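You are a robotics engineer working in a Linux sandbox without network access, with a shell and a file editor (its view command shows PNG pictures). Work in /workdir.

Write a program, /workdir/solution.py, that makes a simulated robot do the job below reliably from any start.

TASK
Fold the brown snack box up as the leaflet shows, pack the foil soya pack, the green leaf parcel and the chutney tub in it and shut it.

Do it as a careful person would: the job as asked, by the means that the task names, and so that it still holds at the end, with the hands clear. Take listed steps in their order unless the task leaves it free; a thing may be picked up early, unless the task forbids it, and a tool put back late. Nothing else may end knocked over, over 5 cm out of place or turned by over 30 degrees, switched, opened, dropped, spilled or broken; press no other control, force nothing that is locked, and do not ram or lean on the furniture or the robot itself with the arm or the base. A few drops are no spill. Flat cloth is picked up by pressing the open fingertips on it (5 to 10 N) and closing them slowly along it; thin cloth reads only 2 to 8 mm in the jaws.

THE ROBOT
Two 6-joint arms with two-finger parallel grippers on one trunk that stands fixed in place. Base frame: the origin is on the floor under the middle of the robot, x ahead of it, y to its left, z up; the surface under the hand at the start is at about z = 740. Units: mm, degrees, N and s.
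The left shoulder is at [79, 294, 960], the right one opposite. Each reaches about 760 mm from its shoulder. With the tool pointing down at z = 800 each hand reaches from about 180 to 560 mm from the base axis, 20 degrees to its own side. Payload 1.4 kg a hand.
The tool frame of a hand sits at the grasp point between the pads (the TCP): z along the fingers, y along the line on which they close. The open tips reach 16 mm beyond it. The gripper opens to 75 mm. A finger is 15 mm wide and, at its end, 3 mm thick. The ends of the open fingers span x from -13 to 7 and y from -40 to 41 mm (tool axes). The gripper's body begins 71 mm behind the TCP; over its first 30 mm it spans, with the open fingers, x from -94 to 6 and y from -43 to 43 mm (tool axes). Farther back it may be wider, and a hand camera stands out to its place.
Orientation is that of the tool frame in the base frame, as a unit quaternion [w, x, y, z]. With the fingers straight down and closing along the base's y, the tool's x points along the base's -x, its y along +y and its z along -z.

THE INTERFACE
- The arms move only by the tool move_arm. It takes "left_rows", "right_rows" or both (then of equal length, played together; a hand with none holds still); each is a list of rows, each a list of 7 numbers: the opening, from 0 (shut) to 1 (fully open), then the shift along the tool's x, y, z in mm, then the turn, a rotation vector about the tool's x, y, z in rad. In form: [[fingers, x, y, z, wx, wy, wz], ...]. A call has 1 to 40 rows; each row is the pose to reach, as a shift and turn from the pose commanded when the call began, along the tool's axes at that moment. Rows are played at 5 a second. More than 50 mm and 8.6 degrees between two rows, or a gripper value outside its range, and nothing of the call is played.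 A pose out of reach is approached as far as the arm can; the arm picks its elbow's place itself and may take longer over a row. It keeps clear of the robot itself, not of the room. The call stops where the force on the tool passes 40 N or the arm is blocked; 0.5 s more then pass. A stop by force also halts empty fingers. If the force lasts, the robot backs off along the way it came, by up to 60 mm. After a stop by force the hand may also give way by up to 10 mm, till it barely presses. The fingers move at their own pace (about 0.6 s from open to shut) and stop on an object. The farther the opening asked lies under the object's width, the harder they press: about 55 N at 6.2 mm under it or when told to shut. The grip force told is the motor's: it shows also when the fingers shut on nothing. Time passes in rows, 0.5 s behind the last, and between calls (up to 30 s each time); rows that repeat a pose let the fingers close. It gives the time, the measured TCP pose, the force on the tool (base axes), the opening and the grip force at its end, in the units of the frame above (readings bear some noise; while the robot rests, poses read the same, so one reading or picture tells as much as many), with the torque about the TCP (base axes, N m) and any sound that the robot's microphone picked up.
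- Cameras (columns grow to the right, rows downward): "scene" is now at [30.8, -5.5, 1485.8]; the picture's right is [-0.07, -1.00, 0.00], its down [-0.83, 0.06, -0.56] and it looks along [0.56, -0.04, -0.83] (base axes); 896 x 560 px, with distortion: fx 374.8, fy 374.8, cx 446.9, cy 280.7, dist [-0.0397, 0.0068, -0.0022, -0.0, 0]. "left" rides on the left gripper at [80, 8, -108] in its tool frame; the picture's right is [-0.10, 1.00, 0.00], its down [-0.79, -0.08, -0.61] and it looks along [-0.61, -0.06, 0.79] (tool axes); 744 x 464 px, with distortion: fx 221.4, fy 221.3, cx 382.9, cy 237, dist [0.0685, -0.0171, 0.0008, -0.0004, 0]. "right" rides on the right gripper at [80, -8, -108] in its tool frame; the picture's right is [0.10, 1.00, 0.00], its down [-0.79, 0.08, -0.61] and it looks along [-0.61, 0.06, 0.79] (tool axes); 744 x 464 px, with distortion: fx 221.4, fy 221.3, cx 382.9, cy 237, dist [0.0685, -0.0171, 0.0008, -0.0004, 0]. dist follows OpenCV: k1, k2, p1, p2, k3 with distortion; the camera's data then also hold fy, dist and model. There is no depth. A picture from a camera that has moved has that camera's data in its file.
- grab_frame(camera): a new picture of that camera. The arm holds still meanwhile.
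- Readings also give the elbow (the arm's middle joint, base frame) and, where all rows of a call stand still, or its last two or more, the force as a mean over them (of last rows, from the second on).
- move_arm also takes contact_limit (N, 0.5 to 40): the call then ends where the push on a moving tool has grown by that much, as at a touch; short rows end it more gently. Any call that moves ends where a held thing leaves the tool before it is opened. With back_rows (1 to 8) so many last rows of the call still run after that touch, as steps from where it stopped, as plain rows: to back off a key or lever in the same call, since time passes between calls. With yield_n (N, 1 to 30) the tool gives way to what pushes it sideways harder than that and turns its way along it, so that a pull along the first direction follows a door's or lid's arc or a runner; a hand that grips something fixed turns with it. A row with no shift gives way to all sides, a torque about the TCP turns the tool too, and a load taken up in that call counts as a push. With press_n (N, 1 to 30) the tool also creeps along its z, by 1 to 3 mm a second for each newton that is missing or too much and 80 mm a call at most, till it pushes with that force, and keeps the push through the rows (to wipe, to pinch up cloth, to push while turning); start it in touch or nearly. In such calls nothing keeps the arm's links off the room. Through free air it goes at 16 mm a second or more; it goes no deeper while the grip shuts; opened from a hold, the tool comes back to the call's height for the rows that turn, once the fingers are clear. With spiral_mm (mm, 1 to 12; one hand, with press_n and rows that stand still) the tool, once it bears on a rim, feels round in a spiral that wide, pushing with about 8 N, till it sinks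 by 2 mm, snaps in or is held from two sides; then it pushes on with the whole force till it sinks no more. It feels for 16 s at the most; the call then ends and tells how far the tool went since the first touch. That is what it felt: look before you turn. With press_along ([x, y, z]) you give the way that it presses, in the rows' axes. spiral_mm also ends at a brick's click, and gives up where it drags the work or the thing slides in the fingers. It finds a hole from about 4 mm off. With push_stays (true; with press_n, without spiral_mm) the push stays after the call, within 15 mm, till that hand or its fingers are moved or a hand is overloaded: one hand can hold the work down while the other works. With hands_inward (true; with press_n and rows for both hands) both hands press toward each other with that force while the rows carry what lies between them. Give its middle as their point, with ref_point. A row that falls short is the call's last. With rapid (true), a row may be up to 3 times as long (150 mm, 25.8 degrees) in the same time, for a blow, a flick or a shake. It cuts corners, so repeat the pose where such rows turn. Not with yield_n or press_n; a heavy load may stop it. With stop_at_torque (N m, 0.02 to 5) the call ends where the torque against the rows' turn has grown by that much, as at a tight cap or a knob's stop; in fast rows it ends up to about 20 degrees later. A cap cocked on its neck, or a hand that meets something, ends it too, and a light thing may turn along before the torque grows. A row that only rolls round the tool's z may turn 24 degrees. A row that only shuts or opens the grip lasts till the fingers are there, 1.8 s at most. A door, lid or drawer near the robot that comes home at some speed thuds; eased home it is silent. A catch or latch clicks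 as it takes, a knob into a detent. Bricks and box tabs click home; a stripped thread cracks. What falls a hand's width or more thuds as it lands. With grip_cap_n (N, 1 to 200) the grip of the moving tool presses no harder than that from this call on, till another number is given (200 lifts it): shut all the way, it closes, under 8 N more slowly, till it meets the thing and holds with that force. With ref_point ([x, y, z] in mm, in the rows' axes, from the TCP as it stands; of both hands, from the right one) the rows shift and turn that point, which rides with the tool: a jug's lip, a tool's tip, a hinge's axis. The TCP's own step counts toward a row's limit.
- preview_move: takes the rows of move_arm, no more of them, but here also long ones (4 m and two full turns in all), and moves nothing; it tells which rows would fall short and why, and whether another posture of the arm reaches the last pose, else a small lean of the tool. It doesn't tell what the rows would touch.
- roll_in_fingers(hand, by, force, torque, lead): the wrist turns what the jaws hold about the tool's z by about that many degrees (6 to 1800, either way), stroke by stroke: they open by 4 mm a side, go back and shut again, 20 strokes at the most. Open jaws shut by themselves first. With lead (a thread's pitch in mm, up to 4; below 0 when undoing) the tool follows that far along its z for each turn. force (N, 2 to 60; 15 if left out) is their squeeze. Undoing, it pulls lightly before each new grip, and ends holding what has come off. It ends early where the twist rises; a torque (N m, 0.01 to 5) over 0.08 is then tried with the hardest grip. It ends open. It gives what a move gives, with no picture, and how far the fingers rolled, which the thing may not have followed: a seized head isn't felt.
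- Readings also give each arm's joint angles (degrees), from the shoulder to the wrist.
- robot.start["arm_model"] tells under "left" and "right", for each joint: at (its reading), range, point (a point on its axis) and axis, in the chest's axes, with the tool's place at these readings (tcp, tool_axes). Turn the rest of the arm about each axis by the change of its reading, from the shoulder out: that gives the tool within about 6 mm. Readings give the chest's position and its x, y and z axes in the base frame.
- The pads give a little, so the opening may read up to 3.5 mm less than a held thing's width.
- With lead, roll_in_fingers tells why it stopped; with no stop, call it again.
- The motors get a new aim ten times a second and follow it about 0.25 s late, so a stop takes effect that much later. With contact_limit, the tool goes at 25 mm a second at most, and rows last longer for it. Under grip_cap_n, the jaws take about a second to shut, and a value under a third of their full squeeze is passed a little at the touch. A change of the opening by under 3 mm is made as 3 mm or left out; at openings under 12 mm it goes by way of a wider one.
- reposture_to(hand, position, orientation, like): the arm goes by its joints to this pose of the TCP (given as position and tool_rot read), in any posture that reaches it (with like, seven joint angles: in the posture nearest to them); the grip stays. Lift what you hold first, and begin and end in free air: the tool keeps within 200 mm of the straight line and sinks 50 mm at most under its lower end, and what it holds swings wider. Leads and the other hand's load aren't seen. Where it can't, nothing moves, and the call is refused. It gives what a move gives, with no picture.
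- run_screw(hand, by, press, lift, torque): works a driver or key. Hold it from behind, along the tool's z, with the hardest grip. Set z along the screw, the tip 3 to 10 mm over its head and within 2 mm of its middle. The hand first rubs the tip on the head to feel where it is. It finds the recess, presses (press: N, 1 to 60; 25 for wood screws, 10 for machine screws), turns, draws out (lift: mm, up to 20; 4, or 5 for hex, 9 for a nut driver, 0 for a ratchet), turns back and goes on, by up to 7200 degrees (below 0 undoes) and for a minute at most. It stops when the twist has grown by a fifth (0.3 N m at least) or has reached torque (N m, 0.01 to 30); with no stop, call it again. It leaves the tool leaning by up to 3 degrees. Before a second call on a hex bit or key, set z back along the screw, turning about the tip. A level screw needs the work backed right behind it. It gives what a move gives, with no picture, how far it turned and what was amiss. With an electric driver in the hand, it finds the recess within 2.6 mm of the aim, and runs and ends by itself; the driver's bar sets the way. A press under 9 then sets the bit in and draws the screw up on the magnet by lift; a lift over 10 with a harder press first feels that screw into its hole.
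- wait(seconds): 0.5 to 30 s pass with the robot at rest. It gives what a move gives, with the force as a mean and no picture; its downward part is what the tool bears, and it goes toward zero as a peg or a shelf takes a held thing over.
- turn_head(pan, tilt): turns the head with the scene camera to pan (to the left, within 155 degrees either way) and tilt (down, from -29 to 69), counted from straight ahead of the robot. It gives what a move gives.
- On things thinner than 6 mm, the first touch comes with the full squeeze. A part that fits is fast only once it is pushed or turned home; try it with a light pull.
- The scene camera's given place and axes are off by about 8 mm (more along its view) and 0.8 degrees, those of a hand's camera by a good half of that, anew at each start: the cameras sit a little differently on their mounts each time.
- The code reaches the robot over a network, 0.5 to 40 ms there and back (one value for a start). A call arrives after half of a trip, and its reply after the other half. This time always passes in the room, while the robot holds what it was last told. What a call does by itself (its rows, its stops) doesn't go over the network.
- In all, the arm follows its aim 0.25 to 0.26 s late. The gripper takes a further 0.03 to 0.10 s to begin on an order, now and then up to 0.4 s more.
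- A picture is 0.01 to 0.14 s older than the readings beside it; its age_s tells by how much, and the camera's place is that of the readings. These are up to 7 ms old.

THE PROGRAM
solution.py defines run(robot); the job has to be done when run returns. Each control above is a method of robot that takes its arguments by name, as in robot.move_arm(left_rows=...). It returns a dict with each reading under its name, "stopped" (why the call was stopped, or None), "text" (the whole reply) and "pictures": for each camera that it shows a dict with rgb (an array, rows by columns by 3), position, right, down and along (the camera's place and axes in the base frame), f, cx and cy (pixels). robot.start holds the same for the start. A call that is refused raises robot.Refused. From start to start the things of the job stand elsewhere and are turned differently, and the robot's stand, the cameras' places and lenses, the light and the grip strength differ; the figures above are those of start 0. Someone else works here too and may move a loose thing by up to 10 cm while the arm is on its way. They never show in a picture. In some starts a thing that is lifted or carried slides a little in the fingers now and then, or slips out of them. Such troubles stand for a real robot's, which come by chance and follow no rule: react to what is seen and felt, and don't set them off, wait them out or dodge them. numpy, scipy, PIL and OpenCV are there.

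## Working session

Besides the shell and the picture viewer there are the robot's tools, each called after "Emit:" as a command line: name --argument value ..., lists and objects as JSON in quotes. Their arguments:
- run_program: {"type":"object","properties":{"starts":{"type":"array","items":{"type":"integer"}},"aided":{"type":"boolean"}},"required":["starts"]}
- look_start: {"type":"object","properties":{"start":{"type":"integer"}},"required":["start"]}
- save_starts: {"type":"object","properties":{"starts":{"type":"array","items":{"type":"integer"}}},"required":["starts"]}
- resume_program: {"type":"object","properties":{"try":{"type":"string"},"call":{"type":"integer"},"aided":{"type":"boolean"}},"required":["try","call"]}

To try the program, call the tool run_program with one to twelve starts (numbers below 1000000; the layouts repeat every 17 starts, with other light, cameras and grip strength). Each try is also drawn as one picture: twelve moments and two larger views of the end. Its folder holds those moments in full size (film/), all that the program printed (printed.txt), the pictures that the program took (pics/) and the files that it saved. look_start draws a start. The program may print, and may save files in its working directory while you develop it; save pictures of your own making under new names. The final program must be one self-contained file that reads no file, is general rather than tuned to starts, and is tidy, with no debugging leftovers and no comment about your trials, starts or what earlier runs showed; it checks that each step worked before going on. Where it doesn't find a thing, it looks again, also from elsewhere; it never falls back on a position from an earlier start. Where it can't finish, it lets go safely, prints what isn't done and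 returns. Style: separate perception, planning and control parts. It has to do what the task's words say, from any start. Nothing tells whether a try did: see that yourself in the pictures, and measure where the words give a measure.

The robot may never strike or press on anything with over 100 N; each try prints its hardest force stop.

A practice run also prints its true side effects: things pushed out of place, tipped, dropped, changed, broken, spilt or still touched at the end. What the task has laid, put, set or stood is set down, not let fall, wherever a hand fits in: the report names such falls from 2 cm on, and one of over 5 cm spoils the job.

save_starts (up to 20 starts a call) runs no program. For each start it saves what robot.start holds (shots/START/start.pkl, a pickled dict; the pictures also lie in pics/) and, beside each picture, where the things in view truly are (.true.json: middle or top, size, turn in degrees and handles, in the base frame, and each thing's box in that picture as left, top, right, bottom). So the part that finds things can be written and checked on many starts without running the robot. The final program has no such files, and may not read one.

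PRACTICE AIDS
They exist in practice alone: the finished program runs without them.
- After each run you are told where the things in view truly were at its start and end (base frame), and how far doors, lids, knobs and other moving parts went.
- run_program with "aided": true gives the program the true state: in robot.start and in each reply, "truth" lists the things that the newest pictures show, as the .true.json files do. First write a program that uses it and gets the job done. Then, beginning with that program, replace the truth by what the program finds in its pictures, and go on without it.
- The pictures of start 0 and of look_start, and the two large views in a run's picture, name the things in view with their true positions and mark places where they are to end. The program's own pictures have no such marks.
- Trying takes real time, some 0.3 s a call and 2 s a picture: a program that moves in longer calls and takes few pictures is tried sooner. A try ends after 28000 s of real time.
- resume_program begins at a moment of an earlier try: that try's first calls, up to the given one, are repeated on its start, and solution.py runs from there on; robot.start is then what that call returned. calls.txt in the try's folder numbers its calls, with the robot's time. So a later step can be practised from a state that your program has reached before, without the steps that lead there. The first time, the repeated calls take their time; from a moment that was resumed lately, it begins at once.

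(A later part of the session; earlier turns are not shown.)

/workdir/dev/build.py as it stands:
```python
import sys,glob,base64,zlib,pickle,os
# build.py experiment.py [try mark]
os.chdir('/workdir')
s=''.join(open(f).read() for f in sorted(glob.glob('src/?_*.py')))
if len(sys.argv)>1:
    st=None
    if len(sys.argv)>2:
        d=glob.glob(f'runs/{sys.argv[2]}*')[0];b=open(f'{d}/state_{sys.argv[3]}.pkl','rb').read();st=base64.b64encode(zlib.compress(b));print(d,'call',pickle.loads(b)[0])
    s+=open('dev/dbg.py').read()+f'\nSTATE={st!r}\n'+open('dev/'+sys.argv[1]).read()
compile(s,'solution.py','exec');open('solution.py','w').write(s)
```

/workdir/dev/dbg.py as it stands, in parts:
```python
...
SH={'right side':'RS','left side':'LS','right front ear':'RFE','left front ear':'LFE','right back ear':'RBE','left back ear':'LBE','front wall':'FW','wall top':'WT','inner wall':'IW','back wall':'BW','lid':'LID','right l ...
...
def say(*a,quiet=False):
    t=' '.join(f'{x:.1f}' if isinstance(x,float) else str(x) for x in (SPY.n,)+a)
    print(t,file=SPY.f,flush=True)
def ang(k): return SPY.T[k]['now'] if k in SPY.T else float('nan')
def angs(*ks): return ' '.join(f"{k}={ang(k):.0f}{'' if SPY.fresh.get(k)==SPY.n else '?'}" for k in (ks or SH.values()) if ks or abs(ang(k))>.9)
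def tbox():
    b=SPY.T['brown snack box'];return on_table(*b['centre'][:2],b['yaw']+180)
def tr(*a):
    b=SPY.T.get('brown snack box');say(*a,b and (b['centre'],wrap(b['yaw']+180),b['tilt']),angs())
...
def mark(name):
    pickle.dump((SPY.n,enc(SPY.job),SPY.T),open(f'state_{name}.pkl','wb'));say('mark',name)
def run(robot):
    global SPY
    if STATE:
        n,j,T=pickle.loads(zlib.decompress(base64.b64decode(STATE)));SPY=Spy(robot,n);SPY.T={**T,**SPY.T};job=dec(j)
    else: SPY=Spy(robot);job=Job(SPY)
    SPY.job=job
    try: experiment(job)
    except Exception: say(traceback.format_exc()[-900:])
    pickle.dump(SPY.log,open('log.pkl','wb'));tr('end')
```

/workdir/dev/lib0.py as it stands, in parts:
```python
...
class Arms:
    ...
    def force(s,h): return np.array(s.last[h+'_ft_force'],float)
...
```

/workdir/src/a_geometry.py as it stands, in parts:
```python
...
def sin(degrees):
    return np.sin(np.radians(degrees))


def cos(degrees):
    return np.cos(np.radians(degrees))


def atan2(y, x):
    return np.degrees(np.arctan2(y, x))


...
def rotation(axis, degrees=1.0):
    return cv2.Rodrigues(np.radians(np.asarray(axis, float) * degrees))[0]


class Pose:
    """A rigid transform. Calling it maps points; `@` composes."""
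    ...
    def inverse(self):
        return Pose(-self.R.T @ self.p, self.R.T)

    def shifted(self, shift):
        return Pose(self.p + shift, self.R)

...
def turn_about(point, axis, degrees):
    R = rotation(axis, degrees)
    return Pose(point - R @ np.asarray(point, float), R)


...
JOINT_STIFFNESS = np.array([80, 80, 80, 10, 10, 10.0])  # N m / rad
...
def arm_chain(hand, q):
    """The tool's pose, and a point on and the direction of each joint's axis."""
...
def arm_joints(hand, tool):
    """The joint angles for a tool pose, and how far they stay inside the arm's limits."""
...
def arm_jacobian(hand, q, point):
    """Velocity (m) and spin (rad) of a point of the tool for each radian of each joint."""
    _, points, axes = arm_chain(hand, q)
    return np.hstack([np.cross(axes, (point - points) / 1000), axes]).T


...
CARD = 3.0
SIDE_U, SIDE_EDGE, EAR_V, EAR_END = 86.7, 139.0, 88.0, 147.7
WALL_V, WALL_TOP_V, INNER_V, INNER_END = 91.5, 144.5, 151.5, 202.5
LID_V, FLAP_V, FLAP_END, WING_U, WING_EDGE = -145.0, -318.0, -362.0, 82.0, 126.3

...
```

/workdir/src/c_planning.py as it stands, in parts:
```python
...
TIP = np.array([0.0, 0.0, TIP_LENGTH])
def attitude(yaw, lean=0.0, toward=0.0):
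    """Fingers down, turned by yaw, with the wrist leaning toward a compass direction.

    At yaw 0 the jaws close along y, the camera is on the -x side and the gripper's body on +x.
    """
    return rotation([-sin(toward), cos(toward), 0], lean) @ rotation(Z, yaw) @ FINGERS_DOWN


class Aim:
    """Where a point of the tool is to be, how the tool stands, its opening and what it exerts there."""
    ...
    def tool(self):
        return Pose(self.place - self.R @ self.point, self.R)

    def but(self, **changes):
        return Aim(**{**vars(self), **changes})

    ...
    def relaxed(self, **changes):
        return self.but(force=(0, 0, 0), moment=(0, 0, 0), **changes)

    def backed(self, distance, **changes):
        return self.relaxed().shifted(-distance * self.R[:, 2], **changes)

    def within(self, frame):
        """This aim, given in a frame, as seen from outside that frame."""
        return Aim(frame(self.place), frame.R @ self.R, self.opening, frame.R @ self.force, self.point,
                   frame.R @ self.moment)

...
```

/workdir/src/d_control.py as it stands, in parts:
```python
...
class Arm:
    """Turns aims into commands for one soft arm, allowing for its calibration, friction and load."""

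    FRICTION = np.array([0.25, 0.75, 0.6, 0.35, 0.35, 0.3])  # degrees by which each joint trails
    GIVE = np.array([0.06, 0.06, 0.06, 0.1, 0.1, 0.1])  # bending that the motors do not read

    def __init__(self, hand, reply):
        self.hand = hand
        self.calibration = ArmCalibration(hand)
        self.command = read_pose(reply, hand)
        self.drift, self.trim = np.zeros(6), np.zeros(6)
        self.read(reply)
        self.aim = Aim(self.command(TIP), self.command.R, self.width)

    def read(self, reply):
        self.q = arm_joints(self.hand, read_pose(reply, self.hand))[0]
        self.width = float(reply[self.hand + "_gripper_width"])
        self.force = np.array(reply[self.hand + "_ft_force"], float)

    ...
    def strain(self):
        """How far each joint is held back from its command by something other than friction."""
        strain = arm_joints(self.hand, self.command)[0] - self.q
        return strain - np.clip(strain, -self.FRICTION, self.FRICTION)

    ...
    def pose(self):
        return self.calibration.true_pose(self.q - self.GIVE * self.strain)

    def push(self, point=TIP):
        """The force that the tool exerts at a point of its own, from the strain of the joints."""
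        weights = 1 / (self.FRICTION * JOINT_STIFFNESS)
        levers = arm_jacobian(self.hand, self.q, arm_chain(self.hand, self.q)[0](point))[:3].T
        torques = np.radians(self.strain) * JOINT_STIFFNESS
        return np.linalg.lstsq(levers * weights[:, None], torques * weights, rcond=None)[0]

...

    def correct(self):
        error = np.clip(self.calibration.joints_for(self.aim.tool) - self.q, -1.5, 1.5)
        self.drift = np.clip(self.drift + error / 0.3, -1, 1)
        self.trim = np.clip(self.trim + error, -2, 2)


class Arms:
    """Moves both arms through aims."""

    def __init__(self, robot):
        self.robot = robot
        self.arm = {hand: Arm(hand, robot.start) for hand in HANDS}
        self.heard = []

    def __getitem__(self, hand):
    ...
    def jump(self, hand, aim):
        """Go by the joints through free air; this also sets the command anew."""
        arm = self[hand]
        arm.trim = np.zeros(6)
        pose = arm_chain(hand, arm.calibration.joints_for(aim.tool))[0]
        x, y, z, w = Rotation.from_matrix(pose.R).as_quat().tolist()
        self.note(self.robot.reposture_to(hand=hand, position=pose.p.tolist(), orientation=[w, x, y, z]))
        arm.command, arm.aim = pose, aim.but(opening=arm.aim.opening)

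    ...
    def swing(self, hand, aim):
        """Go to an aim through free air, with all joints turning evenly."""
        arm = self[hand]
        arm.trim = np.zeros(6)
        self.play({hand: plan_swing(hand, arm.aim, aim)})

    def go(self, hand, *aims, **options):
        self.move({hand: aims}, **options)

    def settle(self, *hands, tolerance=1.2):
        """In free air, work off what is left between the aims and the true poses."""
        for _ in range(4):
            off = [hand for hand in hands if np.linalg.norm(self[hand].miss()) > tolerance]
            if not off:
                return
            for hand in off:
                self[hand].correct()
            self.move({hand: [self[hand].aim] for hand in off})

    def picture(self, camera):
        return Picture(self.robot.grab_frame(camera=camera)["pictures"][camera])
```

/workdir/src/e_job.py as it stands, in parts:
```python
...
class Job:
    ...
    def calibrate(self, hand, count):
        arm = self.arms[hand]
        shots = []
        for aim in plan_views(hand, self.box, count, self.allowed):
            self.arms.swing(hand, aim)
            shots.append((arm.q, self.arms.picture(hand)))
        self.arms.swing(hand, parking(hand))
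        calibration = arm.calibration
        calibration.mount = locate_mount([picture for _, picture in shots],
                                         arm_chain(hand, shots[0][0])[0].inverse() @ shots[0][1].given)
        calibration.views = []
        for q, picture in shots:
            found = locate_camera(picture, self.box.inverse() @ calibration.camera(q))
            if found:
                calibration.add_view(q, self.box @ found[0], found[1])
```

Emit:
resume_program --try "015_start16" --call 84 --aided true

```text
start 16: the program ran to its end; ended at 159 s after 21 calls; force stops 0; side effects: none; picture: runs/016_start16/film.png
truly, at the start (base frame, mm): brown snack box middle [333.0, -147.0, 741.0], turned -175.0 degrees; foil soya pack middle [468.0, 297.0, 750.0], turned -61.0 degrees; brown snack box inside top [333.0, -149.0, 743.0], turned -175.0 degrees; green leaf parcel middle [433.0, 158.0, 750.0], turned -174.0 degrees; chutney tub middle [271.0, 195.0, 750.0], turned -94.0 degrees; brown snack box inner wall middle [319.0, 30.0, 741.0], turned to 0.0 degrees (shut 90.0, open 0.0); brown snack box wall top middle [321.0, 1.0, 741.0], turned to -0.0 degrees (shut 90.0, open 0.0); brown snack box right front ear middle [211.0, -39.0, 741.0], turned to -0.0 degrees (shut 90.0, open 0.0); brown snack box right side middle [220.0, -156.0, 741.0], turned to 0.0 degrees (shut 90.0, open 0.0); brown snack box front wall middle [323.0, -29.0, 741.0], turned to -0.0 degrees (shut 90.0, open 0.0); brown snack box left front ear middle [436.0, -21.0, 741.0], turned to -0.0 degrees (shut 90.0, open 0.0); brown snack box right back ear middle [230.0, -273.0, 741.0], turned to 0.0 degrees (shut 90.0, open 0.0); brown snack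 box back wall middle [342.0, -265.0, 741.0], turned to -0.0 degrees (shut 90.0, open 0.0); brown snack box left side middle [446.0, -138.0, 741.0], turned to 0.0 degrees (shut 90.0, open 0.0); brown snack box left back ear middle [455.0, -255.0, 741.0], turned to 0.0 degrees (shut 90.0, open 0.0); brown snack box right lid wing middle [249.0, -389.0, 741.0], turned to 0.0 degrees (shut 90.0, open 0.0)
truly, at the end (base frame, mm): brown snack box middle [333.0, -147.0, 742.0], turned -175.0 degrees; foil soya pack middle [468.0, 297.0, 750.0], turned -61.0 degrees; brown snack box inside top [333.0, -149.0, 743.0], turned -175.0 degrees; green leaf parcel middle [433.0, 158.0, 750.0], turned -174.0 degrees; chutney tub middle [271.0, 195.0, 750.0], turned -94.0 degrees; brown snack box left side middle [446.0, -138.0, 742.0], turned to 0.0 degrees (shut 90.0, open 0.0); brown snack box front wall middle [323.0, -29.0, 742.0], turned to 0.0 degrees (shut 90.0, open 0.0); brown snack box back wall middle [342.0, -265.0, 742.0], turned to 0.0 degrees (shut 90.0, open 0.0); brown snack box left front ear middle [436.0, -21.0, 742.0], turned to 0.0 degrees (shut 90.0, open 0.0); brown snack box left back ear middle [455.0, -255.0, 742.0], turned to 0.0 degrees (shut 90.0, open 0.0); brown snack box right side middle [220.0, -156.0, 742.0], turned to 0.0 degrees (shut 90.0, open 0.0); brown snack box wall top middle [321.0, 1.0, 742.0], turned to -0.0 degrees (shut 90.0, open 0.0); brown snack box inner wall middle [319.0, 30.0, 742.0], turned to -0.0 degrees (shut 90.0, open 0.0); brown snack box right front ear middle [211.0, -39.0, 742.0], turned to 0.0 degrees (shut 90.0, open 0.0); brown snack box right back ear middle [230.0, -273.0, 742.0], turned to 0.0 degrees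 (shut 90.0, open 0.0); brown snack box lid middle [351.0, -378.0, 742.0], turned to -0.0 degrees (shut 90.0, open 0.0)
truly, parts that move: brown snack box inner wall turns from 90 (shut) to 0 (open) degrees: 0 at the start, 0 to 0 on the way, -0 at the end; brown snack box wall top turns from 90 (shut) to 0 (open) degrees: -0 at the start, -0 to -0 on the way, -0 at the end; brown snack box right front ear turns from 90 (shut) to 0 (open) degrees: -0 at the start, -0 to -0 on the way, 0 at the end; brown snack box right side turns from 90 (shut) to 0 (open) degrees: 0 at the start, 0 to 0 on the way, 0 at the end; brown snack box front wall turns from 90 (shut) to 0 (open) degrees: -0 at the start, -0 to -0 on the way, 0 at the end; brown snack box left front ear turns from 90 (shut) to 0 (open) degrees: -0 at the start, -0 to -0 on the way, 0 at the end; brown snack box right back ear turns from 90 (shut) to 0 (open) degrees: 0 at the start, 0 to 0 on the way, 0 at the end; brown snack box back wall turns from 90 (shut) to 0 (open) degrees: -0 at the start, -0 to -0 on the way, 0 at the end
```

```bash
bash /workdir/dev/L; cd /workdir; tail -2 runs/016*/calls.txt
```

```text
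/workdir/runs/016_start16
86 0 1 [-0.22, -0.45, 0.69, 0.23, 0.23, 0.04]
87 0 10 [-0.23, -0.41, 0.62, 0.26, 0.23, 0.04]
88 2 1 [-0.39, -0.57, -0.43, -0.71, -0.36, -0.59]
89 4 1 [-0.1, -0.29, -0.71, -0.3, -0.34, -0.35]
90 4.3 1 [-0.07, -0.29, -0.68, -0.32, -0.49, -0.21]
91 4.6 1 [-0.08, -0.46, -0.47, -0.46, -0.31, 0.03]
92 4.9 1 [-0.08, -0.63, -0.5, -0.36, -0.31, -0.25]
93 4.9 1 [-0.08, -0.62, -0.49, -0.37, -0.31, -0.25]
94 4.6 1 [0.11, -0.34, -0.06, -0.19, -0.09, -0.06]
95 4.3 1 [0.24, 0.01, 0.22, 0.08, 0.14, 0.06]
96 4 1 [0.21, 0.4, 0.28, 0.54, 0.3, 0.01]
97 3.7 1 [-0.06, 0.61, 0.52, 0.43, 0.12, 0.09]
98 3.4 1 [0.28, 0.87, 0.41, 0.72, 0.53, 0.35]
99 3.1 1 [0.29, 0.62, 0.68, 0.21, 0.43, 0.19]
100 2.8 1 [0.2, 0.8, 0.44, 0.62, 0.36, -0.03]
101 2.5 1 [0.21, 0.62, 0.62, 0.04, 0.41, 0.35]
102 2.5 1 [0.2, 0.6, 0.63, 0.05, 0.41, 0.33]
103 0 1 [0.11, 1.1, 0.5, 0.33, 0.47, -0.02]
104 0 10 [0.07, 0.93, 0.34, 0.09, 0.42, 0.05]
104 Traceback (most recent call last):
  File "solution.py", line 740, in run
    try: experiment(job)
         ~~~~~~~~~~^^^^^
  File "solution.py", line 754, in experiment
    to(0,10);to(4,5)
             ~~^^^^^
  File "solution.py", line 751, in to
    r=A.note(A.robot.move_arm(**{h+'_rows':arm.rows([(arm_chain(h,q0+d)[0],0)]*n)}));say(d,n,(arm.q-q0-d).round(2).tolist())
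             ~~~~~~~~~~~~~~~~^^^^^^^^^^^^^^^^^^^^^^^^^^^^^^^^^^^^^^^^^^^^^^^^^^^^^^
  File "solution.py", line 703, in f
    r=getattr(s.r,k)(**kw);s.n+=1;s.see(r)
           ~~~~~~~~~~~~^^
Refused: row 1 steps farther than a row can; nothing moved

104 end ([333.0, -147.0, 742.0], 5.0, 0) 
103 156.8 s move_arm
104 159.4 s move_arm
```

```bash
cd /workdir/src; python - <<'E'
s=open('d_control.py').read()
s=s.replace("    FRICTION = np.array([0.25, 0.75, 0.6, 0.35, 0.35, 0.3])  # degrees by which each joint trails\n","")
s=s.replace("self.FRICTION","self.friction")
s=s.replace("        self.drift, self.trim = np.zeros(6), np.zeros(6)\n","        self.friction = np.array([0.2, 0.6, 0.5, 0.35, 0.35, 0.3])  # degrees by which each joint trails\n        self.drift, self.trim = np.zeros(6), np.zeros(3)\n")
s=s.replace("self.drift * self.friction + self.trim)[0])","self.drift * self.friction)[0].shifted(self.trim))")
a=s.index("    def correct(self)");b=s.index("class Arms")
s=s[:a]+'''    def learn_friction(self):
        """After a move through free air, the joints trail by their friction alone."""
        trail = arm_joints(self.hand, self.command)[0] - self.q
        self.friction = np.clip(self.friction + 0.15 * self.drift * (trail - self.drift * self.friction), 0.1, 1.5)


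'''+s[b:]
s=s.replace("arm.trim = np.zeros(6)","arm.trim = np.zeros(3)").replace("np.zeros(6), np.zeros(6)\n","np.zeros(6), np.zeros(3)\n")
a=s.index("    def settle(");b=s.index("    def picture")
s=s[:a]+'''    def settle(self, hand, along=np.eye(3), tolerance=1.5):
        """Work off what is left between the aim and the true place, in directions that are free."""
        arm, along = self[hand], np.atleast_2d(along)
        for _ in range(5):
            miss = along @ arm.miss()
            if np.max(np.abs(miss)) < tolerance:
                break
            arm.trim = np.clip(arm.trim + 0.7 * miss @ along, -12, 12)
            self.go(hand, arm.aim)

'''+s[b:]
open('d_control.py','w').write(s)
s=open('e_job.py').read()
s=s.replace("            shots.append(","            arm.learn_friction()\n            shots.append(")
open('e_job.py','w').write(s)
E
cat >> a_geometry.py <<'E'


class Panel:
    """A flat part of the blank that turns about a crease on its parent."""

    def __init__(self, parent, crease, heading, corners):
        self.parent = parent
        self.crease = Pose((*crease, 0), rotation(Z, heading))  # x leads out along the unfolded panel
        self.corners = np.array([(u, v, CARD / 2) for u, v in corners], float)
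        self.length = self.crease.inverse()(self.corners)[:, 0].max()


def make_panels():
    def strip(v0, half0, v1, half1):
        return [(half0, v0), (half1, v1), (-half1, v1), (-half0, v0)]

    panels = {
        "base": Panel(None, (0, 0), 0, strip(-WALL_V, SIDE_U, WALL_V, SIDE_U)),
        "front wall": Panel("base", (0, WALL_V), 90, strip(WALL_V, 88, WALL_TOP_V, 88)),
        "wall top": Panel("front wall", (0, WALL_TOP_V), 90, strip(WALL_TOP_V, 84, INNER_V, 84)),
        "inner wall": Panel("wall top", (0, INNER_V), 90, strip(INNER_V, 83.7, INNER_END, 81)),
        "back wall": Panel("base", (0, -WALL_V), -90, strip(-WALL_V, 86.7, LID_V, 86.7)),
        "lid": Panel("back wall", (0, LID_V), -90, strip(LID_V, WING_U, FLAP_V, WING_U)),
        "flap": Panel("lid", (0, FLAP_V), -90, strip(FLAP_V, 77, FLAP_END, 65.4)),
    }
    wing = [(WING_U, -150), (99, -158), (119, -185), (WING_EDGE, -200), (WING_EDGE, -293), (WING_U, -310)]
    ear = [(89.5, EAR_V), (137.3, EAR_V), (137.3, 128), (127.3, EAR_END), (89.5, EAR_END)]
    for name, sign in (("left", 1), ("right", -1)):
        heading = 90 - 90 * sign
        side = [(SIDE_U, EAR_V), (SIDE_EDGE, EAR_V), (SIDE_EDGE, -EAR_V), (SIDE_U, -EAR_V)]
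        panels[name + " side"] = Panel("base", (sign * SIDE_U, 0), heading, np.multiply(side, [sign, 1]))
        panels[name + " wing"] = Panel("lid", (sign * WING_U, -246), heading, np.multiply(wing, [sign, 1]))
        for end, way in (("front", 1), ("back", -1)):
            panels[f"{name} {end} ear"] = Panel(name + " side", (sign * 113.4, way * EAR_V), 90 * way,
                                                np.multiply(ear, [sign, way]))
    return panels


PANELS = make_panels()


class Box:
    """Where the box lies and how far each of its creases is folded."""

    def __init__(self, pose, angles=None):
        self.pose = pose
        self.angles = {**dict.fromkeys(PANELS, 0.0), **(angles or {})}

    def folded(self, angles):
        return Box(self.pose, {**self.angles, **angles})

    def placement(self, name):
        """Maps points of the flat blank on this panel to where they are now."""
        panel = PANELS[name]
        if panel.parent is None:
            return self.pose
        return self.placement(panel.parent) @ turn_about(panel.crease(CARD / 2 * Z), -panel.crease.R[:, 1],
                                                         self.angles[name])

    def crease(self, name, along=0.0):
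        """The frame of a panel's crease, fixed to its parent: x outward, y along it, z to the inside."""
        return self.placement(PANELS[name].parent) @ PANELS[name].crease @ Pose(along * Y)

    def corners(self, name):
        return self.placement(name)(PANELS[name].corners)
E
sed -i 's/SIDE_U, SIDE_EDGE, EAR_V, EAR_END = .*/SIDE_U, SIDE_EDGE, EAR_V, EAR_END = 86.7, 139.1, 88.0, 148.1/; s/-145.0, -318.0, -362.0, 82.0, 126.3/-145.0, -317.5, -361.3, 82.0, 126.7/' a_geometry.py
cd ../dev; cat > x3.py <<'E'
def tB(job):
    inv={v:k.replace('lid ','') for k,v in SH.items()}
    return Box(job.G@tbox(),{inv[k]:ang(k) for k in inv if k in SPY.T})
KEY={k.replace('lid ',''):v for k,v in SH.items()}
def rep(job,h,C,K,*t):
    arm=job.arms[h];zt=C.R.T@arm.pose.R[:,2]
    st=np.radians(arm.strain)*JOINT_STIFFNESS;_,P,Ax=arm_chain(h,arm.q)
    say(*t,'lean',atan2(zt[0],-zt[2]),'miss',C.R.T@arm.miss(),'w',arm.width,'Fz',arm.force[2],angs(K),SPY.T['brown snack box']['centre'][:2])
def stroke(job,h,name,yaw,cap,N,leans,first=True,turn=2.5,along=0):
    A=job.arms;arm=A[h];K=KEY[name];B=tB(job);C=B.crease(name,along);L=PANELS[name].length;a0=ang(K)
    def aim(d,lean,w,F,z=3,g=None,mid=False):
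        R=attitude(yaw,-lean)
        a=Aim((-d,0,z),R,w if g is None else g,(0,0,-F),(0,-np.sign(R[0,1])*(w/2+1.5),16))
        if mid: a=a.but(place=a.tool(TIP),point=TIP)
        return a.within(C)
    d=min(68-L*cos(a0),30)
    a=aim(d,-2.5,75,0,mid=True)
    (A.swing if first else A.go)(h,a.backed(L*sin(a0)+15));A.settle(h,C.R[:,0])
    A.go(h,a,aim(d,-2.5,75,N,mid=True),step=10)
    w=d-1.5+(L+.5)*cos(a0)
    A.go(h,aim(d,-2.5,w,N,g=0,mid=True),hold=3,grip_cap_n=cap);rep(job,h,C,K,'shut',cap,N,SPY.log[-1][2][h+'_grip_force'])
    for lean in leans:
        s=min(1,sin(a0)+d/L*sin(lean));wp=min(arm.width,d*cos(lean)+L*np.sqrt(1-s*s))
        A.go(h,aim(d,lean,wp,N,g=0),turn=turn,step=8);rep(job,h,C,K,lean,wp)
        if arm.width<wp-15: break
def release(job,h):
    A=job.arms;arm=A[h]
    A.go(h,arm.aim.but(opening=75),hold=1); A.go(h,arm.aim.relaxed(),arm.aim.backed(50),step=10)
E
cat x3.py - > x4.py <<'E'
def experiment(job):
    for name,yaw,cap,N in(('left side',90,20,28),('right side',-90,30,28),('left wing',90,12,25),('right wing',-90,8,25)):
        stroke(job,'right',name,yaw,cap,N,(2,6,10,14,18,22,26));release(job,'right')
E
python build.py x4.py 015 touch; python - <<'E'
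s=open('/workdir/dev/dbg.py').read()
s=s.replace("    SPY.job=job\n","    SPY.job=job\n    for a in job.arms.arm.values():\n        if not hasattr(a,'friction'): a.friction=np.array([0.2,0.6,0.5,0.35,0.35,0.3]);a.trim=np.zeros(3)\n")
open('/workdir/dev/dbg.py','w').write(s)
E
python build.py x4.py 015 touch
```

```text
runs/015_start16 call 84
runs/015_start16 call 84
```

Emit:
resume_program --try "015_start16" --call 84 --aided true

```text
start 16: the program ran to its end; ended at 159 s after 12 calls; force stops 0; side effects: none; picture: runs/017_start16/film.png
truly, at the start (base frame, mm): brown snack box middle [333.0, -147.0, 741.0], turned -175.0 degrees; foil soya pack middle [468.0, 297.0, 750.0], turned -61.0 degrees; brown snack box inside top [333.0, -149.0, 743.0], turned -175.0 degrees; green leaf parcel middle [433.0, 158.0, 750.0], turned -174.0 degrees; chutney tub middle [271.0, 195.0, 750.0], turned -94.0 degrees; brown snack box inner wall middle [319.0, 30.0, 741.0], turned to 0.0 degrees (shut 90.0, open 0.0); brown snack box wall top middle [321.0, 1.0, 741.0], turned to -0.0 degrees (shut 90.0, open 0.0); brown snack box right front ear middle [211.0, -39.0, 741.0], turned to -0.0 degrees (shut 90.0, open 0.0); brown snack box right side middle [220.0, -156.0, 741.0], turned to 0.0 degrees (shut 90.0, open 0.0); brown snack box front wall middle [323.0, -29.0, 741.0], turned to -0.0 degrees (shut 90.0, open 0.0); brown snack box left front ear middle [436.0, -21.0, 741.0], turned to -0.0 degrees (shut 90.0, open 0.0); brown snack box right back ear middle [230.0, -273.0, 741.0], turned to 0.0 degrees (shut 90.0, open 0.0); brown snack box back wall middle [342.0, -265.0, 741.0], turned to -0.0 degrees (shut 90.0, open 0.0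); brown snack box left side middle [446.0, -138.0, 741.0], turned to 0.0 degrees (shut 90.0, open 0.0); brown snack box left back ear middle [455.0, -255.0, 741.0], turned to 0.0 degrees (shut 90.0, open 0.0); brown snack box right lid wing middle [249.0, -389.0, 741.0], turned to 0.0 degrees (shut 90.0, open 0.0)
truly, at the end (base frame, mm): brown snack box middle [330.0, -148.0, 741.0], turned -175.0 degrees; foil soya pack middle [468.0, 297.0, 750.0], turned -61.0 degrees; brown snack box inside top [330.0, -149.0, 743.0], turned -175.0 degrees; green leaf parcel middle [433.0, 158.0, 750.0], turned -174.0 degrees; chutney tub middle [271.0, 195.0, 750.0], turned -94.0 degrees; brown snack box right side middle [217.0, -158.0, 742.0], turned to 0.0 degrees (shut 90.0, open 0.0); brown snack box right front ear middle [207.0, -41.0, 742.0], turned to 0.0 degrees (shut 90.0, open 0.0); brown snack box right back ear middle [228.0, -275.0, 742.0], turned to 0.0 degrees (shut 90.0, open 0.0); brown snack box front wall middle [320.0, -30.0, 742.0], turned to 0.0 degrees (shut 90.0, open 0.0); brown snack box back wall middle [340.0, -265.0, 742.0], turned to 0.0 degrees (shut 90.0, open 0.0); brown snack box wall top middle [317.0, 0.0, 742.0], turned to 0.0 degrees (shut 90.0, open 0.0); brown snack box inner wall middle [314.0, 29.0, 742.0], turned to 0.0 degrees (shut 90.0, open 0.0); brown snack box left side middle [442.0, -138.0, 745.0], turned to 7.1 degrees (shut 90.0, open 0.0); brown snack box left front ear middle [432.0, -21.0, 745.0], turned to 0.0 degrees (shut 90.0, open 0.0); brown snack box left back ear middle [453.0, -255.0, 745.0], turned to 0.0 degrees (shut 90.0, open 0.0); brown snack box right lid wing middle [248.0, -391.0, 742.0], turned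 to 0.0 degrees (shut 90.0, open 0.0)
truly, parts that move: brown snack box inner wall turns from 90 (shut) to 0 (open) degrees: 0 at the start, 0 to 0 on the way, 0 at the end; brown snack box wall top turns from 90 (shut) to 0 (open) degrees: -0 at the start, -0 to -0 on the way, 0 at the end; brown snack box right front ear turns from 90 (shut) to 0 (open) degrees: -0 at the start, -0 to -0 on the way, 0 at the end; brown snack box right side turns from 90 (shut) to 0 (open) degrees: 0 at the start, 0 to 0 on the way, 0 at the end; brown snack box front wall turns from 90 (shut) to 0 (open) degrees: -0 at the start, -0 to -0 on the way, 0 at the end; brown snack box left front ear turns from 90 (shut) to 0 (open) degrees: -0 at the start, -0 to -0 on the way, 0 at the end; brown snack box right back ear turns from 90 (shut) to 0 (open) degrees: 0 at the start, 0 to 0 on the way, 0 at the end; brown snack box back wall turns from 90 (shut) to 0 (open) degrees: -0 at the start, -0 to -0 on the way, 0 at the end
```

```bash
bash /workdir/dev/L
```

```text
/workdir/runs/017_start16
87 shut 20 28 16.4 lean -2.5 miss [ 1.2  1.8 -1.2] w 64.5 Fz 27.5 LS=0 [334.0, -147.0]
88 2 64.5 lean 2.4 miss [-1.1  1.4 -1.8] w 64.4 Fz 28.5 LS=6 [334.0, -147.0]
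89 6 64.4 lean 5.9 miss [ 0.5  2.  -0.6] w 64.1 Fz 28.5 LS=10 [334.0, -147.0]
90 10 64.1 lean 10.2 miss [-0.2  2.  -0.2] w 63.7 Fz 27.3 LS=16 [334.0, -147.0]
91 14 63.7 lean 14.2 miss [-0.8  2.1 -0.5] w 63.3 Fz 27.3 LS=20 [334.0, -147.0]
92 18 63.3 lean 19.5 miss [-4.1  2.4  0.2] w 58.1 Fz 25.2 LS=25 [334.0, -147.0]
93 22 58.1 lean 22.7 miss [0.4 2.2 4.3] w 32.3 Fz 23.2 LS=7 [334.0, -147.0]
96 ! right hand out of reach, approached as far as the arm can row 5 (row 5: the arm would meet the robot's body; short by 26.0 mm and 3.0 degrees)
96 Traceback (most recent call last):
  File "solution.py", line 808, in run
    try: experiment(job)
         ~~~~~~~~~~^^^^^
  File "solution.py", line 843, in experiment
    stroke(job,'right',name,yaw,cap,N,(2,6,10,14,18,22,26));release(job,'right')
    ~~~~~~^^^^^^^^^^^^^^^^^^^^^^^^^^^^^^^^^^^^^^^^^^^^^^^^^
  File "solution.py", line 830, in stroke
    (A.swing if first else A.go)(h,a.backed(L*sin(a0)+15));A.settle(h,C.R[:,0])
    ~~~~~~~~~~~~~~~~~~~~~~~~~~~~^^^^^^^^^^^^^^^^^^^^^^^^^^
  File "solution.py", line 700, in swing
    self.play({hand: plan_swing(hand, arm.aim, aim)})
    ~~~~~~~~~^^^^^^^^^^^^^^^^^^^^^^^^^^^^^^^^^^^^^^^^
  File "solution.py", line 679, in play
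    raise Stopped(trouble)
<run_path>.Stopped: right hand out of reach, approached as far as the arm can

96 end ([330.0, -148.0, 741.0], 5.0, 0) LS=7
```

```bash
cd /workdir/dev; cat x3.py - > x4.py <<'E'
def experiment(job):
    h='right';A=job.arms;arm=A[h]
    for k in range(5):
        stroke(job,h,'left side',90,16,28,(30,) if k==0 else (20,30,40,48),first=k==0,turn=4)
        if arm.width<12 and ang('LS')>60: break
        release(job,h);tr('rel')
        if ang('LS')>45: break
    mark('up')
    for top in (20,40,55,65):
        C=tB(job).crease('left side');a0=ang('LS')
        def aim(a,w,F=0,r=18,lean=None):
            return Aim((r*cos(a),0,1.5+r*sin(a)),attitude(90,90-a if lean is None else lean),w,(0,0,-F)).within(C)
        l0=min(90-a0,15)
        A.go(h,aim(a0,60,lean=l0).backed(50),aim(a0,60,lean=l0));A.go(h,aim(90-l0,0,8),hold=4,grip_cap_n=200)
        for a in np.linspace(90-l0,90+top,5):
            A.go(h,aim(a,0,10),turn=3)
            st=np.radians(arm.strain)*JOINT_STIFFNESS;W=np.linalg.solve(arm_jacobian(h,arm.q,C.p).T,st)
            rep(job,h,C,'LS',a,C.R.T@W[:3],C.R.T@W[3:]*1000,SPY.T['brown snack box']['tilt'])
        A.picture('scene')
        A.go(h,aim(100,0,6),aim(80,0,3),turn=3);release(job,h);tr('rel')
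E
python build.py x4.py 015 touch
```

```text
runs/015_start16 call 84
```

Emit:
resume_program --try "015_start16" --call 84 --aided true

```text
start 16: the program ran to its end; ended at 257 s after 70 calls; force stops 0; side effects: snack box is still touched; snack box left side is still touched; picture: runs/018_start16/film.png
truly, at the start (base frame, mm): brown snack box middle [333.0, -147.0, 741.0], turned -175.0 degrees; foil soya pack middle [468.0, 297.0, 750.0], turned -61.0 degrees; brown snack box inside top [333.0, -149.0, 743.0], turned -175.0 degrees; green leaf parcel middle [433.0, 158.0, 750.0], turned -174.0 degrees; chutney tub middle [271.0, 195.0, 750.0], turned -94.0 degrees; brown snack box inner wall middle [319.0, 30.0, 741.0], turned to 0.0 degrees (shut 90.0, open 0.0); brown snack box wall top middle [321.0, 1.0, 741.0], turned to -0.0 degrees (shut 90.0, open 0.0); brown snack box right front ear middle [211.0, -39.0, 741.0], turned to -0.0 degrees (shut 90.0, open 0.0); brown snack box right side middle [220.0, -156.0, 741.0], turned to 0.0 degrees (shut 90.0, open 0.0); brown snack box front wall middle [323.0, -29.0, 741.0], turned to -0.0 degrees (shut 90.0, open 0.0); brown snack box left front ear middle [436.0, -21.0, 741.0], turned to -0.0 degrees (shut 90.0, open 0.0); brown snack box right back ear middle [230.0, -273.0, 741.0], turned to 0.0 degrees (shut 90.0, open 0.0); brown snack box back wall middle [342.0, -265.0, 741.0], turned to -0.0 degrees (shut 90.0, open 0.0); brown snack box left side middle [446.0, -138.0, 741.0], turned to 0.0 degrees (shut 90.0, open 0.0); brown snack box left back ear middle [455.0, -255.0, 741.0], turned to 0.0 degrees (shut 90.0, open 0.0); brown snack box right lid wing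 middle [249.0, -389.0, 741.0], turned to 0.0 degrees (shut 90.0, open 0.0)
truly, at the end (base frame, mm): brown snack box middle [270.0, -161.0, 743.0], turned -172.0 degrees; foil soya pack middle [468.0, 297.0, 750.0], turned -61.0 degrees; brown snack box inside top [270.0, -162.0, 745.0], turned -172.0 degrees; green leaf parcel middle [433.0, 158.0, 750.0], turned -174.0 degrees; chutney tub middle [271.0, 195.0, 750.0], turned -94.0 degrees; brown snack box left side middle [343.0, -150.0, 769.0], turned to 116.9 degrees (shut 90.0, open 0.0); brown snack box left front ear middle [327.0, -33.0, 768.0], turned to -1.2 degrees (shut 90.0, open 0.0); brown snack box left back ear middle [361.0, -266.0, 769.0], turned to -1.1 degrees (shut 90.0, open 0.0); brown snack box front wall middle [253.0, -43.0, 743.0], turned to 0.1 degrees (shut 90.0, open 0.0); brown snack box back wall middle [287.0, -278.0, 744.0], turned to -0.0 degrees (shut 90.0, open 0.0); brown snack box wall top middle [249.0, -14.0, 743.0], turned to -0.0 degrees (shut 90.0, open 0.0); brown snack box right side middle [158.0, -177.0, 741.0], turned to 0.1 degrees (shut 90.0, open 0.0); brown snack box inner wall middle [244.0, 15.0, 743.0], turned to -0.0 degrees (shut 90.0, open 0.0); brown snack box right front ear middle [141.0, -61.0, 740.0], turned to 0.1 degrees (shut 90.0, open 0.0); brown snack box right back ear middle [175.0, -293.0, 741.0], turned to 0.1 degrees (shut 90.0, open 0.0); brown snack box lid middle [303.0, -389.0, 744.0], turned to 0.0 degrees (shut 90.0, open 0.0)
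truly, parts that move: brown snack box inner wall turns from 90 (shut) to 0 (open) degrees: 0 at the start, -0.1 to 0 on the way, -0 at the end; brown snack box wall top turns from 90 (shut) to 0 (open) degrees: -0 at the start, -0.1 to -0 on the way, -0 at the end; brown snack box right front ear turns from 90 (shut) to 0 (open) degrees: -0 at the start, -0 to 0.1 on the way, 0.1 at the end; brown snack box right side turns from 90 (shut) to 0 (open) degrees: 0 at the start, 0 to 0.1 on the way, 0.1 at the end; brown snack box front wall turns from 90 (shut) to 0 (open) degrees: -0 at the start, -0 to 0.2 on the way, 0.1 at the end; brown snack box left front ear turns from 90 (shut) to 0 (open) degrees: -0 at the start, -7.2 to -0 on the way, -1.2 at the end; brown snack box right back ear turns from 90 (shut) to 0 (open) degrees: 0 at the start, 0 to 0.1 on the way, 0.1 at the end; brown snack box back wall turns from 90 (shut) to 0 (open) degrees: -0 at the start, -0 to 0.1 on the way, -0 at the end
```

```bash
bash /workdir/dev/L
```

```text
/workdir/runs/018_start16
87 shut 16 28 16.4 lean -2.5 miss [ 1.2  1.8 -1.2] w 64.5 Fz 27.5 LS=0 [334.0, -147.0]
88 30 64.5 lean 30.2 miss [0.2 2.9 1.7] w 52.1 Fz 24.6 LS=13 [333.0, -147.0]
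90 rel ([333.0, -147.0, 742.0], 5.0, 0) LS=13
93 shut 16 28 13.6 lean -3.0 miss [ 1.9  0.6 -0.8] w 65.7 Fz 28.5 LS=13 [334.0, -147.0]
94 20 65.3 lean 20.6 miss [-0.8  0.7  0.7] w 57.1 Fz 23.8 LS=40 [332.0, -147.0]
95 30 57.1 lean 31.9 miss [-9.3  0.2  0.1] w 48.4 Fz 21.9 LS=46 [329.0, -147.0]
96 40 48.4 lean 41.6 miss [-11.2   1.2  -0.6] w 48.0 Fz 20.4 LS=56 [328.0, -147.0]
97 48 48.0 lean 49.1 miss [-10.8   1.4  -1.9] w 47.7 Fz 24.1 LS=63 [327.0, -147.0]
99 rel ([321.0, -149.0, 742.0], 6.0, 0) LS=28
103 shut 16 28 10.2 lean -2.6 miss [ 0.2  2.1 -0.8] w 64.0 Fz 28.5 LS=28 [323.0, -149.0]
104 20 62.0 lean 21.1 miss [-3.9  0.3  2.4] w 46.5 Fz 23.1 LS=58 [319.0, -150.0]
106 rel ([316.0, -151.0, 741.0], 6.0, 0) LS=29
109 shut 16 28 15.9 lean -3.0 miss [ 0.9  0.9 -0.7] w 63.8 Fz 27.9 LS=29 [318.0, -150.0]
110 20 61.5 lean 20.6 miss [-2.6  1.   1.2] w 52.6 Fz 24.0 LS=61 [317.0, -150.0]
111 30 52.6 lean 31.1 miss [-9.5 -0.3  0.9] w 40.9 Fz 18.0 LS=67 [310.0, -151.0]
112 40 40.9 lean 41.7 miss [-13.2   1.3  -0.7] w 39.6 Fz 20.8 LS=79 [310.0, -151.0]
113 48 39.6 lean 47.7 miss [-4.8  1.6  5.4] w 21.1 Fz 21.2 LS=113 [309.0, -151.0]
115 rel ([301.0, -154.0, 742.0], 8.0, 0) LS=57
115 mark up
118 75.0 [-4.6 -1.2 -5.8] [  454.8 -1512.9  -130.6] 0 lean -15.4 miss [ 0.6 -1.6  3.1] w 2.1 Fz 8.5 LS=74 [302.0, -154.0]
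119 83.8 [-11.1  -3.2  -5. ] [  973.  -3259.5   -95.7] 0 lean -6.8 miss [-0.7 -1.1  3.4] w 2.0 Fz 7.5 LS=83 [302.0, -154.0]
120 92.5 [-3.1 -0.9 -4.3] [ 312.8 -798.7   34.7] 0 lean 2.6 miss [-1.6 -1.5  3.7] w 2.0 Fz 7.2 LS=92 [302.0, -154.0]
121 101.2 [-4.2 -1.  -3.6] [ 388.6 -912.7   48.9] 0 lean 11.4 miss [-2.2 -1.3  3.6] w 2.0 Fz 7.2 LS=101 [302.0, -154.0]
122 110.0 [-6.6 -1.7 -2.4] [  598.7 -1215.8   156. ] 0 lean 19.9 miss [-2.8 -1.2  3.1] w 2.0 Fz 5.2 LS=110 [302.0, -154.0]
126 rel ([302.0, -153.0, 742.0], 8.0, 0) LS=58
129 75.0 [-11.3  -3.1  -6.1] [ 1007.6 -3306.1  -282.5] 0 lean -15.4 miss [-0.5 -1.   1.9] w 2.0 Fz 10.8 LS=75 [304.0, -152.0]
130 88.8 [-5.8 -1.8 -5.4] [  587.5 -1675.1     0.9] 0 lean -1.4 miss [-1.5 -1.1  2.1] w 2.0 Fz 10.7 LS=88 [304.0, -152.0]
131 102.5 [-6.2 -2.1 -4.4] [  716.3 -1538.8   133.4] 0 lean 12.5 miss [-2.5 -1.3  2. ] w 2.0 Fz 8.5 LS=102 [304.0, -152.0]
132 116.2 [-4.5 -1.  -2.6] [ 421.1 -436.2   66.2] 0 lean 26.5 miss [-3.3 -1.   1.3] w 2.0 Fz 6.5 LS=116 [304.0, -153.0]
133 130.0 [ -2.9  -0.2 -12.3] [  166.9 -1361.7   124.3] 0 lean 39.4 miss [-1.9 -1.1  0.3] w 2.0 Fz 10.9 LS=129 [302.0, -152.0]
137 rel ([301.0, -152.0, 742.0], 8.0, 0) LS=68
140 75.0 [-6.6 -1.4 -6.4] [  512.2 -2034.2  -175.5] 0 lean -15.7 miss [ 1.2 -0.8  2.8] w 2.0 Fz 9.2 LS=74 [302.0, -152.0]
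141 92.5 [-7.2 -1.9 -4.6] [  626.9 -2009.3    62.3] 0 lean 2.1 miss [-0.9 -1.   3.3] w 2.0 Fz 8.3 LS=92 [302.0, -152.0]
142 110.0 [-4.9 -0.5 -3. ] [ 306.5 -795.5   28.8] 0 lean 19.9 miss [-2.3 -0.5  2.9] w 2.0 Fz 6.6 LS=110 [302.0, -152.0]
143 127.5 [ -2.2  -0.5 -10.5] [ 204.1 -916.5  135. ] 0 lean 36.9 miss [-0.6 -0.5  1.5] w 2.0 Fz 10.8 LS=127 [299.0, -151.0]
144 145.0 [ -1.2   0.2 -25.6] [  -68.2 -4193.2   436.4] 0 lean 53.7 miss [-0.2  0.9 -0.5] w 2.4 Fz 13.2 LS=142 [299.0, -152.0]
148 rel ([299.0, -152.0, 742.0], 8.0, 0) LS=77 LFE=-1 LBE=-1
151 76.8 [-12.8  -3.2  -3.7] [  925.1 -3454.4  -244.1] 0 lean -13.7 miss [-2.5 -2.5 14.7] w 2.0 Fz 5.9 LS=76 [306.0, -151.0]
152 96.3 [-10.1  -2.8  -1.2] [  800.  -2606.7   111.9] 0 lean 3.5 miss [ 7.5 -1.1 15.4] w 2.0 Fz 1.3 LS=93 [290.0, -154.0]
153 115.9 [-13.5  -5.6  -4.6] [ 1563.1 -4020.3   725.8] 0 lean 18.5 miss [22.8  2.8 13.6] w 2.4 Fz 8.7 LS=106 [270.0, -161.0]
154 ! stopped stopped in row 7 (right hand): the arm was blocked; the commanded pose is now the measured one
154 ! stops so far 1
154 ! stopped in row 7 (right hand) the arm was blocked; the commanded pose is now the measured one
154 Traceback (most recent call last):
  File "solution.py", line 808, in run
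    try: experiment(job)
         ~~~~~~~~~~^^^^^
  File "solution.py", line 856, in experiment
    A.go(h,aim(a,0,10),turn=3)
    ~~~~^^^^^^^^^^^^^^^^^^^^^^
  File "solution.py", line 703, in go
    self.move({hand: aims}, **options)
    ~~~~~~~~~^^^^^^^^^^^^^^^^^^^^^^^^^
  File "solution.py", line 694, in move
    self.play({hand: path[1:] + path[-1:] * hold for hand, path in paths.items()}, **options)
    ~~~~~~~~~^^^^^^^^^^^^^^^^^^^^^^^^^^^^^^^^^^^^^^^^^^^^^^^^^^^^^^^^^^^^^^^^^^^^^^^^^^^^^^^^
  File "solution.py", line 679, in play
    raise Stopped(trouble)
<run_path>.Stopped: stopped in row 7 (right hand): the arm was blocked; the commanded pose is now the measured one

154 end ([270.0, -161.0, 743.0], 8.0, 1) LS=117 LFE=-1 LBE=-1
```

```bash
cd /workdir/dev; cat x3.py - > x4.py <<'E'
def experiment(job):
    h='right';A=job.arms;arm=A[h]
    for top,wait,n in ((30,0,1),(30,30,1),(30,0,5)):
        C=tB(job).crease('left side');a0=ang('LS')
        def aim(a,w,F=0,r=25,lean=None):
            return Aim((r*cos(a),0,1.5+r*sin(a)),attitude(90,90-a if lean is None else lean),w,(0,0,-F)).within(C)
        l0=min(90-a0,15)
        A.go(h,aim(a0,60,lean=l0).backed(50),aim(a0,60,lean=l0));A.go(h,aim(90-l0,0,8),hold=4,grip_cap_n=200)
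        for k in range(n):
            A.go(h,aim(100,0,10),aim(90+top,0,10),turn=4);rep(job,h,C,'LS')
            if wait: A.robot.wait(seconds=wait)
            A.go(h,aim(100,0,6),aim(70,0,3),turn=4)
        release(job,h);tr('rel',wait,n)
        A.robot.wait(seconds=20);tr('later')
    mark('ls')
    # moment: push with the closed tips, other hand holds
    C=tB(job).crease('left side')
    a=Aim((-130,10,3),attitude(-80,30,120)).within(C);A.swing('left',a.backed(60));A.go('left',a,a.but(force=(4,0,-30)),step=10)
    def aim(a,r=45): return Aim((r*cos(a)+5,0,1.5+r*sin(a)),attitude(90,10)).within(C)
    A.go(h,aim(30).shifted(60*Z),aim(30).shifted(10*Z))
    for a in(60,80,100,120,140):
        A.go(h,aim(90).shifted(-C.R[:,0]*np.radians(a-90)*45),step=5);rep(job,h,C,'LS',a,C.R.T@arm.push(),arm.strain)
    A.picture('scene');A.picture('left')
E
python build.py x4.py 018 up
```

```text
runs/018_start16 call 115
```

Emit:
resume_program --try "018_start16" --call 115 --aided true

```text
start 16: the program ran to its end; ended at 358 s after 31 calls; force stops 0; side effects: none; picture: runs/019_start16/film.png
truly, at the start (base frame, mm): brown snack box middle [333.0, -147.0, 741.0], turned -175.0 degrees; foil soya pack middle [468.0, 297.0, 750.0], turned -61.0 degrees; brown snack box inside top [333.0, -149.0, 743.0], turned -175.0 degrees; green leaf parcel middle [433.0, 158.0, 750.0], turned -174.0 degrees; chutney tub middle [271.0, 195.0, 750.0], turned -94.0 degrees; brown snack box inner wall middle [319.0, 30.0, 741.0], turned to 0.0 degrees (shut 90.0, open 0.0); brown snack box wall top middle [321.0, 1.0, 741.0], turned to -0.0 degrees (shut 90.0, open 0.0); brown snack box right front ear middle [211.0, -39.0, 741.0], turned to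 -0.0 degrees (shut 90.0, open 0.0); brown snack box right side middle [220.0, -156.0, 741.0], turned to 0.0 degrees (shut 90.0, open 0.0); brown snack box front wall middle [323.0, -29.0, 741.0], turned to -0.0 degrees (shut 90.0, open 0.0); brown snack box left front ear middle [436.0, -21.0, 741.0], turned to -0.0 degrees (shut 90.0, open 0.0); brown snack box right back ear middle [230.0, -273.0, 741.0], turned to 0.0 degrees (shut 90.0, open 0.0); brown snack box back wall middle [342.0, -265.0, 741.0], turned to -0.0 degrees (shut 90.0, open 0.0); brown snack box left side middle [446.0, -138.0, 741.0], turned to 0.0 degrees (shut 90.0, open 0.0); brown snack box left back ear middle [455.0, -255.0, 741.0], turned to 0.0 degrees (shut 90.0, open 0.0); brown snack box right lid wing middle [249.0, -389.0, 741.0], turned to 0.0 degrees (shut 90.0, open 0.0)
truly, at the end (base frame, mm): brown snack box middle [306.0, -152.0, 742.0], turned -172.0 degrees; foil soya pack middle [468.0, 297.0, 750.0], turned -61.0 degrees; brown snack box inside top [306.0, -153.0, 743.0], turned -172.0 degrees; green leaf parcel middle [433.0, 158.0, 750.0], turned -174.0 degrees; chutney tub middle [271.0, 195.0, 750.0], turned -94.0 degrees; brown snack box left side middle [400.0, -138.0, 767.0], turned to 69.8 degrees (shut 90.0, open 0.0); brown snack box right side middle [194.0, -168.0, 742.0], turned to 0.0 degrees (shut 90.0, open 0.0); brown snack box front wall middle [289.0, -35.0, 742.0], turned to 0.1 degrees (shut 90.0, open 0.0); brown snack box right front ear middle [177.0, -52.0, 742.0], turned to 0.0 degrees (shut 90.0, open 0.0); brown snack box left back ear middle [417.0, -254.0, 766.0], turned to 0.0 degrees (shut 90.0, open 0.0); brown snack box left front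 ear middle [384.0, -22.0, 766.0], turned to -0.0 degrees (shut 90.0, open 0.0); brown snack box wall top middle [284.0, -5.0, 742.0], turned to -0.1 degrees (shut 90.0, open 0.0); brown snack box inner wall middle [280.0, 24.0, 742.0], turned to -0.0 degrees (shut 90.0, open 0.0); brown snack box back wall middle [322.0, -269.0, 741.0], turned to -0.0 degrees (shut 90.0, open 0.0); brown snack box right back ear middle [210.0, -284.0, 742.0], turned to 0.1 degrees (shut 90.0, open 0.0); leaflet middle [693.0, -129.0, 873.0], turned -77.0 degrees
truly, parts that move: brown snack box inner wall turns from 90 (shut) to 0 (open) degrees: 0 at the start, 0 to 0 on the way, -0 at the end; brown snack box wall top turns from 90 (shut) to 0 (open) degrees: -0 at the start, -0.1 to -0 on the way, -0.1 at the end; brown snack box right front ear turns from 90 (shut) to 0 (open) degrees: -0 at the start, -0 to 0.1 on the way, 0 at the end; brown snack box right side turns from 90 (shut) to 0 (open) degrees: 0 at the start, 0 to 0 on the way, 0 at the end; brown snack box front wall turns from 90 (shut) to 0 (open) degrees: -0 at the start, -0 to 0.2 on the way, 0.1 at the end; brown snack box left front ear turns from 90 (shut) to 0 (open) degrees: -0 at the start, -0 to -0 on the way, -0 at the end; brown snack box right back ear turns from 90 (shut) to 0 (open) degrees: 0 at the start, 0 to 0.1 on the way, 0.1 at the end; brown snack box back wall turns from 90 (shut) to 0 (open) degrees: -0 at the start, -0 to 0.1 on the way, -0 at the end
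```

```bash
bash /workdir/dev/L
```

```text
/workdir/runs/019_start16
118 lean 29.3 miss [ 0.2 -1.1  4. ] w 2.0 Fz 5.6 LS=119 [297.0, -155.0]
121 rel 0 1 ([303.0, -152.0, 742.0], 8.0, 0) LS=62
122 later ([303.0, -152.0, 742.0], 8.0, 0) LS=62
125 lean 30.2 miss [-2.7 -2.1 -0.1] w 2.0 Fz 8.0 LS=120 [305.0, -152.0]
129 rel 30 1 ([305.0, -152.0, 742.0], 8.0, 0) LS=70
130 later ([305.0, -152.0, 742.0], 8.0, 0) LS=70
133 lean 29.7 miss [-1.6 -2.2  1.2] w 2.0 Fz 7.7 LS=120 [305.0, -152.0]
135 lean 29.9 miss [-2.  -2.2  0.8] w 2.0 Fz 5.8 LS=120 [306.0, -152.0]
137 lean 29.8 miss [-2.2 -2.2  0.7] w 2.0 Fz 6.7 LS=120 [306.0, -152.0]
139 lean 30.0 miss [-1.6 -2.4  0.3] w 2.0 Fz 9.4 LS=120 [305.0, -152.0]
141 lean 29.6 miss [-1.5 -2.   0. ] w 2.0 Fz 9.5 LS=119 [305.0, -152.0]
144 rel 0 5 ([306.0, -152.0, 742.0], 8.0, 0) LS=70
145 later ([306.0, -152.0, 742.0], 8.0, 0) LS=70
145 mark ls
146 ! left hand out of reach, approached as far as the arm can row 23 (row 23: the arm would meet the robot's body; short by 11.0 mm and 1.0 degrees)
146 Traceback (most recent call last):
  File "solution.py", line 808, in run
    try: experiment(job)
         ~~~~~~~~~~^^^^^
  File "solution.py", line 858, in experiment
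    a=Aim((-130,10,3),attitude(-80,30,120)).within(C);A.swing('left',a.backed(60));A.go('left',a,a.but(force=(4,0,-30)),step=10)
                                                      ~~~~~~~^^^^^^^^^^^^^^^^^^^^^
  File "solution.py", line 700, in swing
    self.play({hand: plan_swing(hand, arm.aim, aim)})
    ~~~~~~~~~^^^^^^^^^^^^^^^^^^^^^^^^^^^^^^^^^^^^^^^^
  File "solution.py", line 679, in play
    raise Stopped(trouble)
<run_path>.Stopped: left hand out of reach, approached as far as the arm can

146 end ([306.0, -152.0, 742.0], 8.0, 0) LS=70
```

```bash
cd /workdir/dev; cat x3.py - > x4.py <<'E'
def experiment(job):
    h='right';A=job.arms;arm=A[h]
    for top,n in ((30,1),(30,2),(30,4),(40,0),(40,1)):
        C=tB(job).crease('left side');a0=ang('LS')
        def aim(a,w,F=0,r=25,lean=None):
            return Aim((r*cos(a),0,1.5+r*sin(a)),attitude(90,90-a if lean is None else lean),w,(0,0,-F)).within(C)
        l0=min(90-a0,15)
        A.go(h,aim(a0,60,lean=l0).backed(50),aim(a0,60,lean=l0));A.go(h,aim(90-l0,0,8),hold=4,grip_cap_n=200)
        A.go(h,aim(100,0,10),aim(90+top,0,10),turn=4);rep(job,h,C,'LS')
        t=time.time()
        for k in range(n): A.robot.wait(seconds=30)
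        A.go(h,aim(100,0,6),aim(80,0,3),turn=4)
        release(job,h);tr('rel',n,time.time()-t)
E
python build.py x4.py 019 ls
```

```text
runs/019_start16 call 145
```

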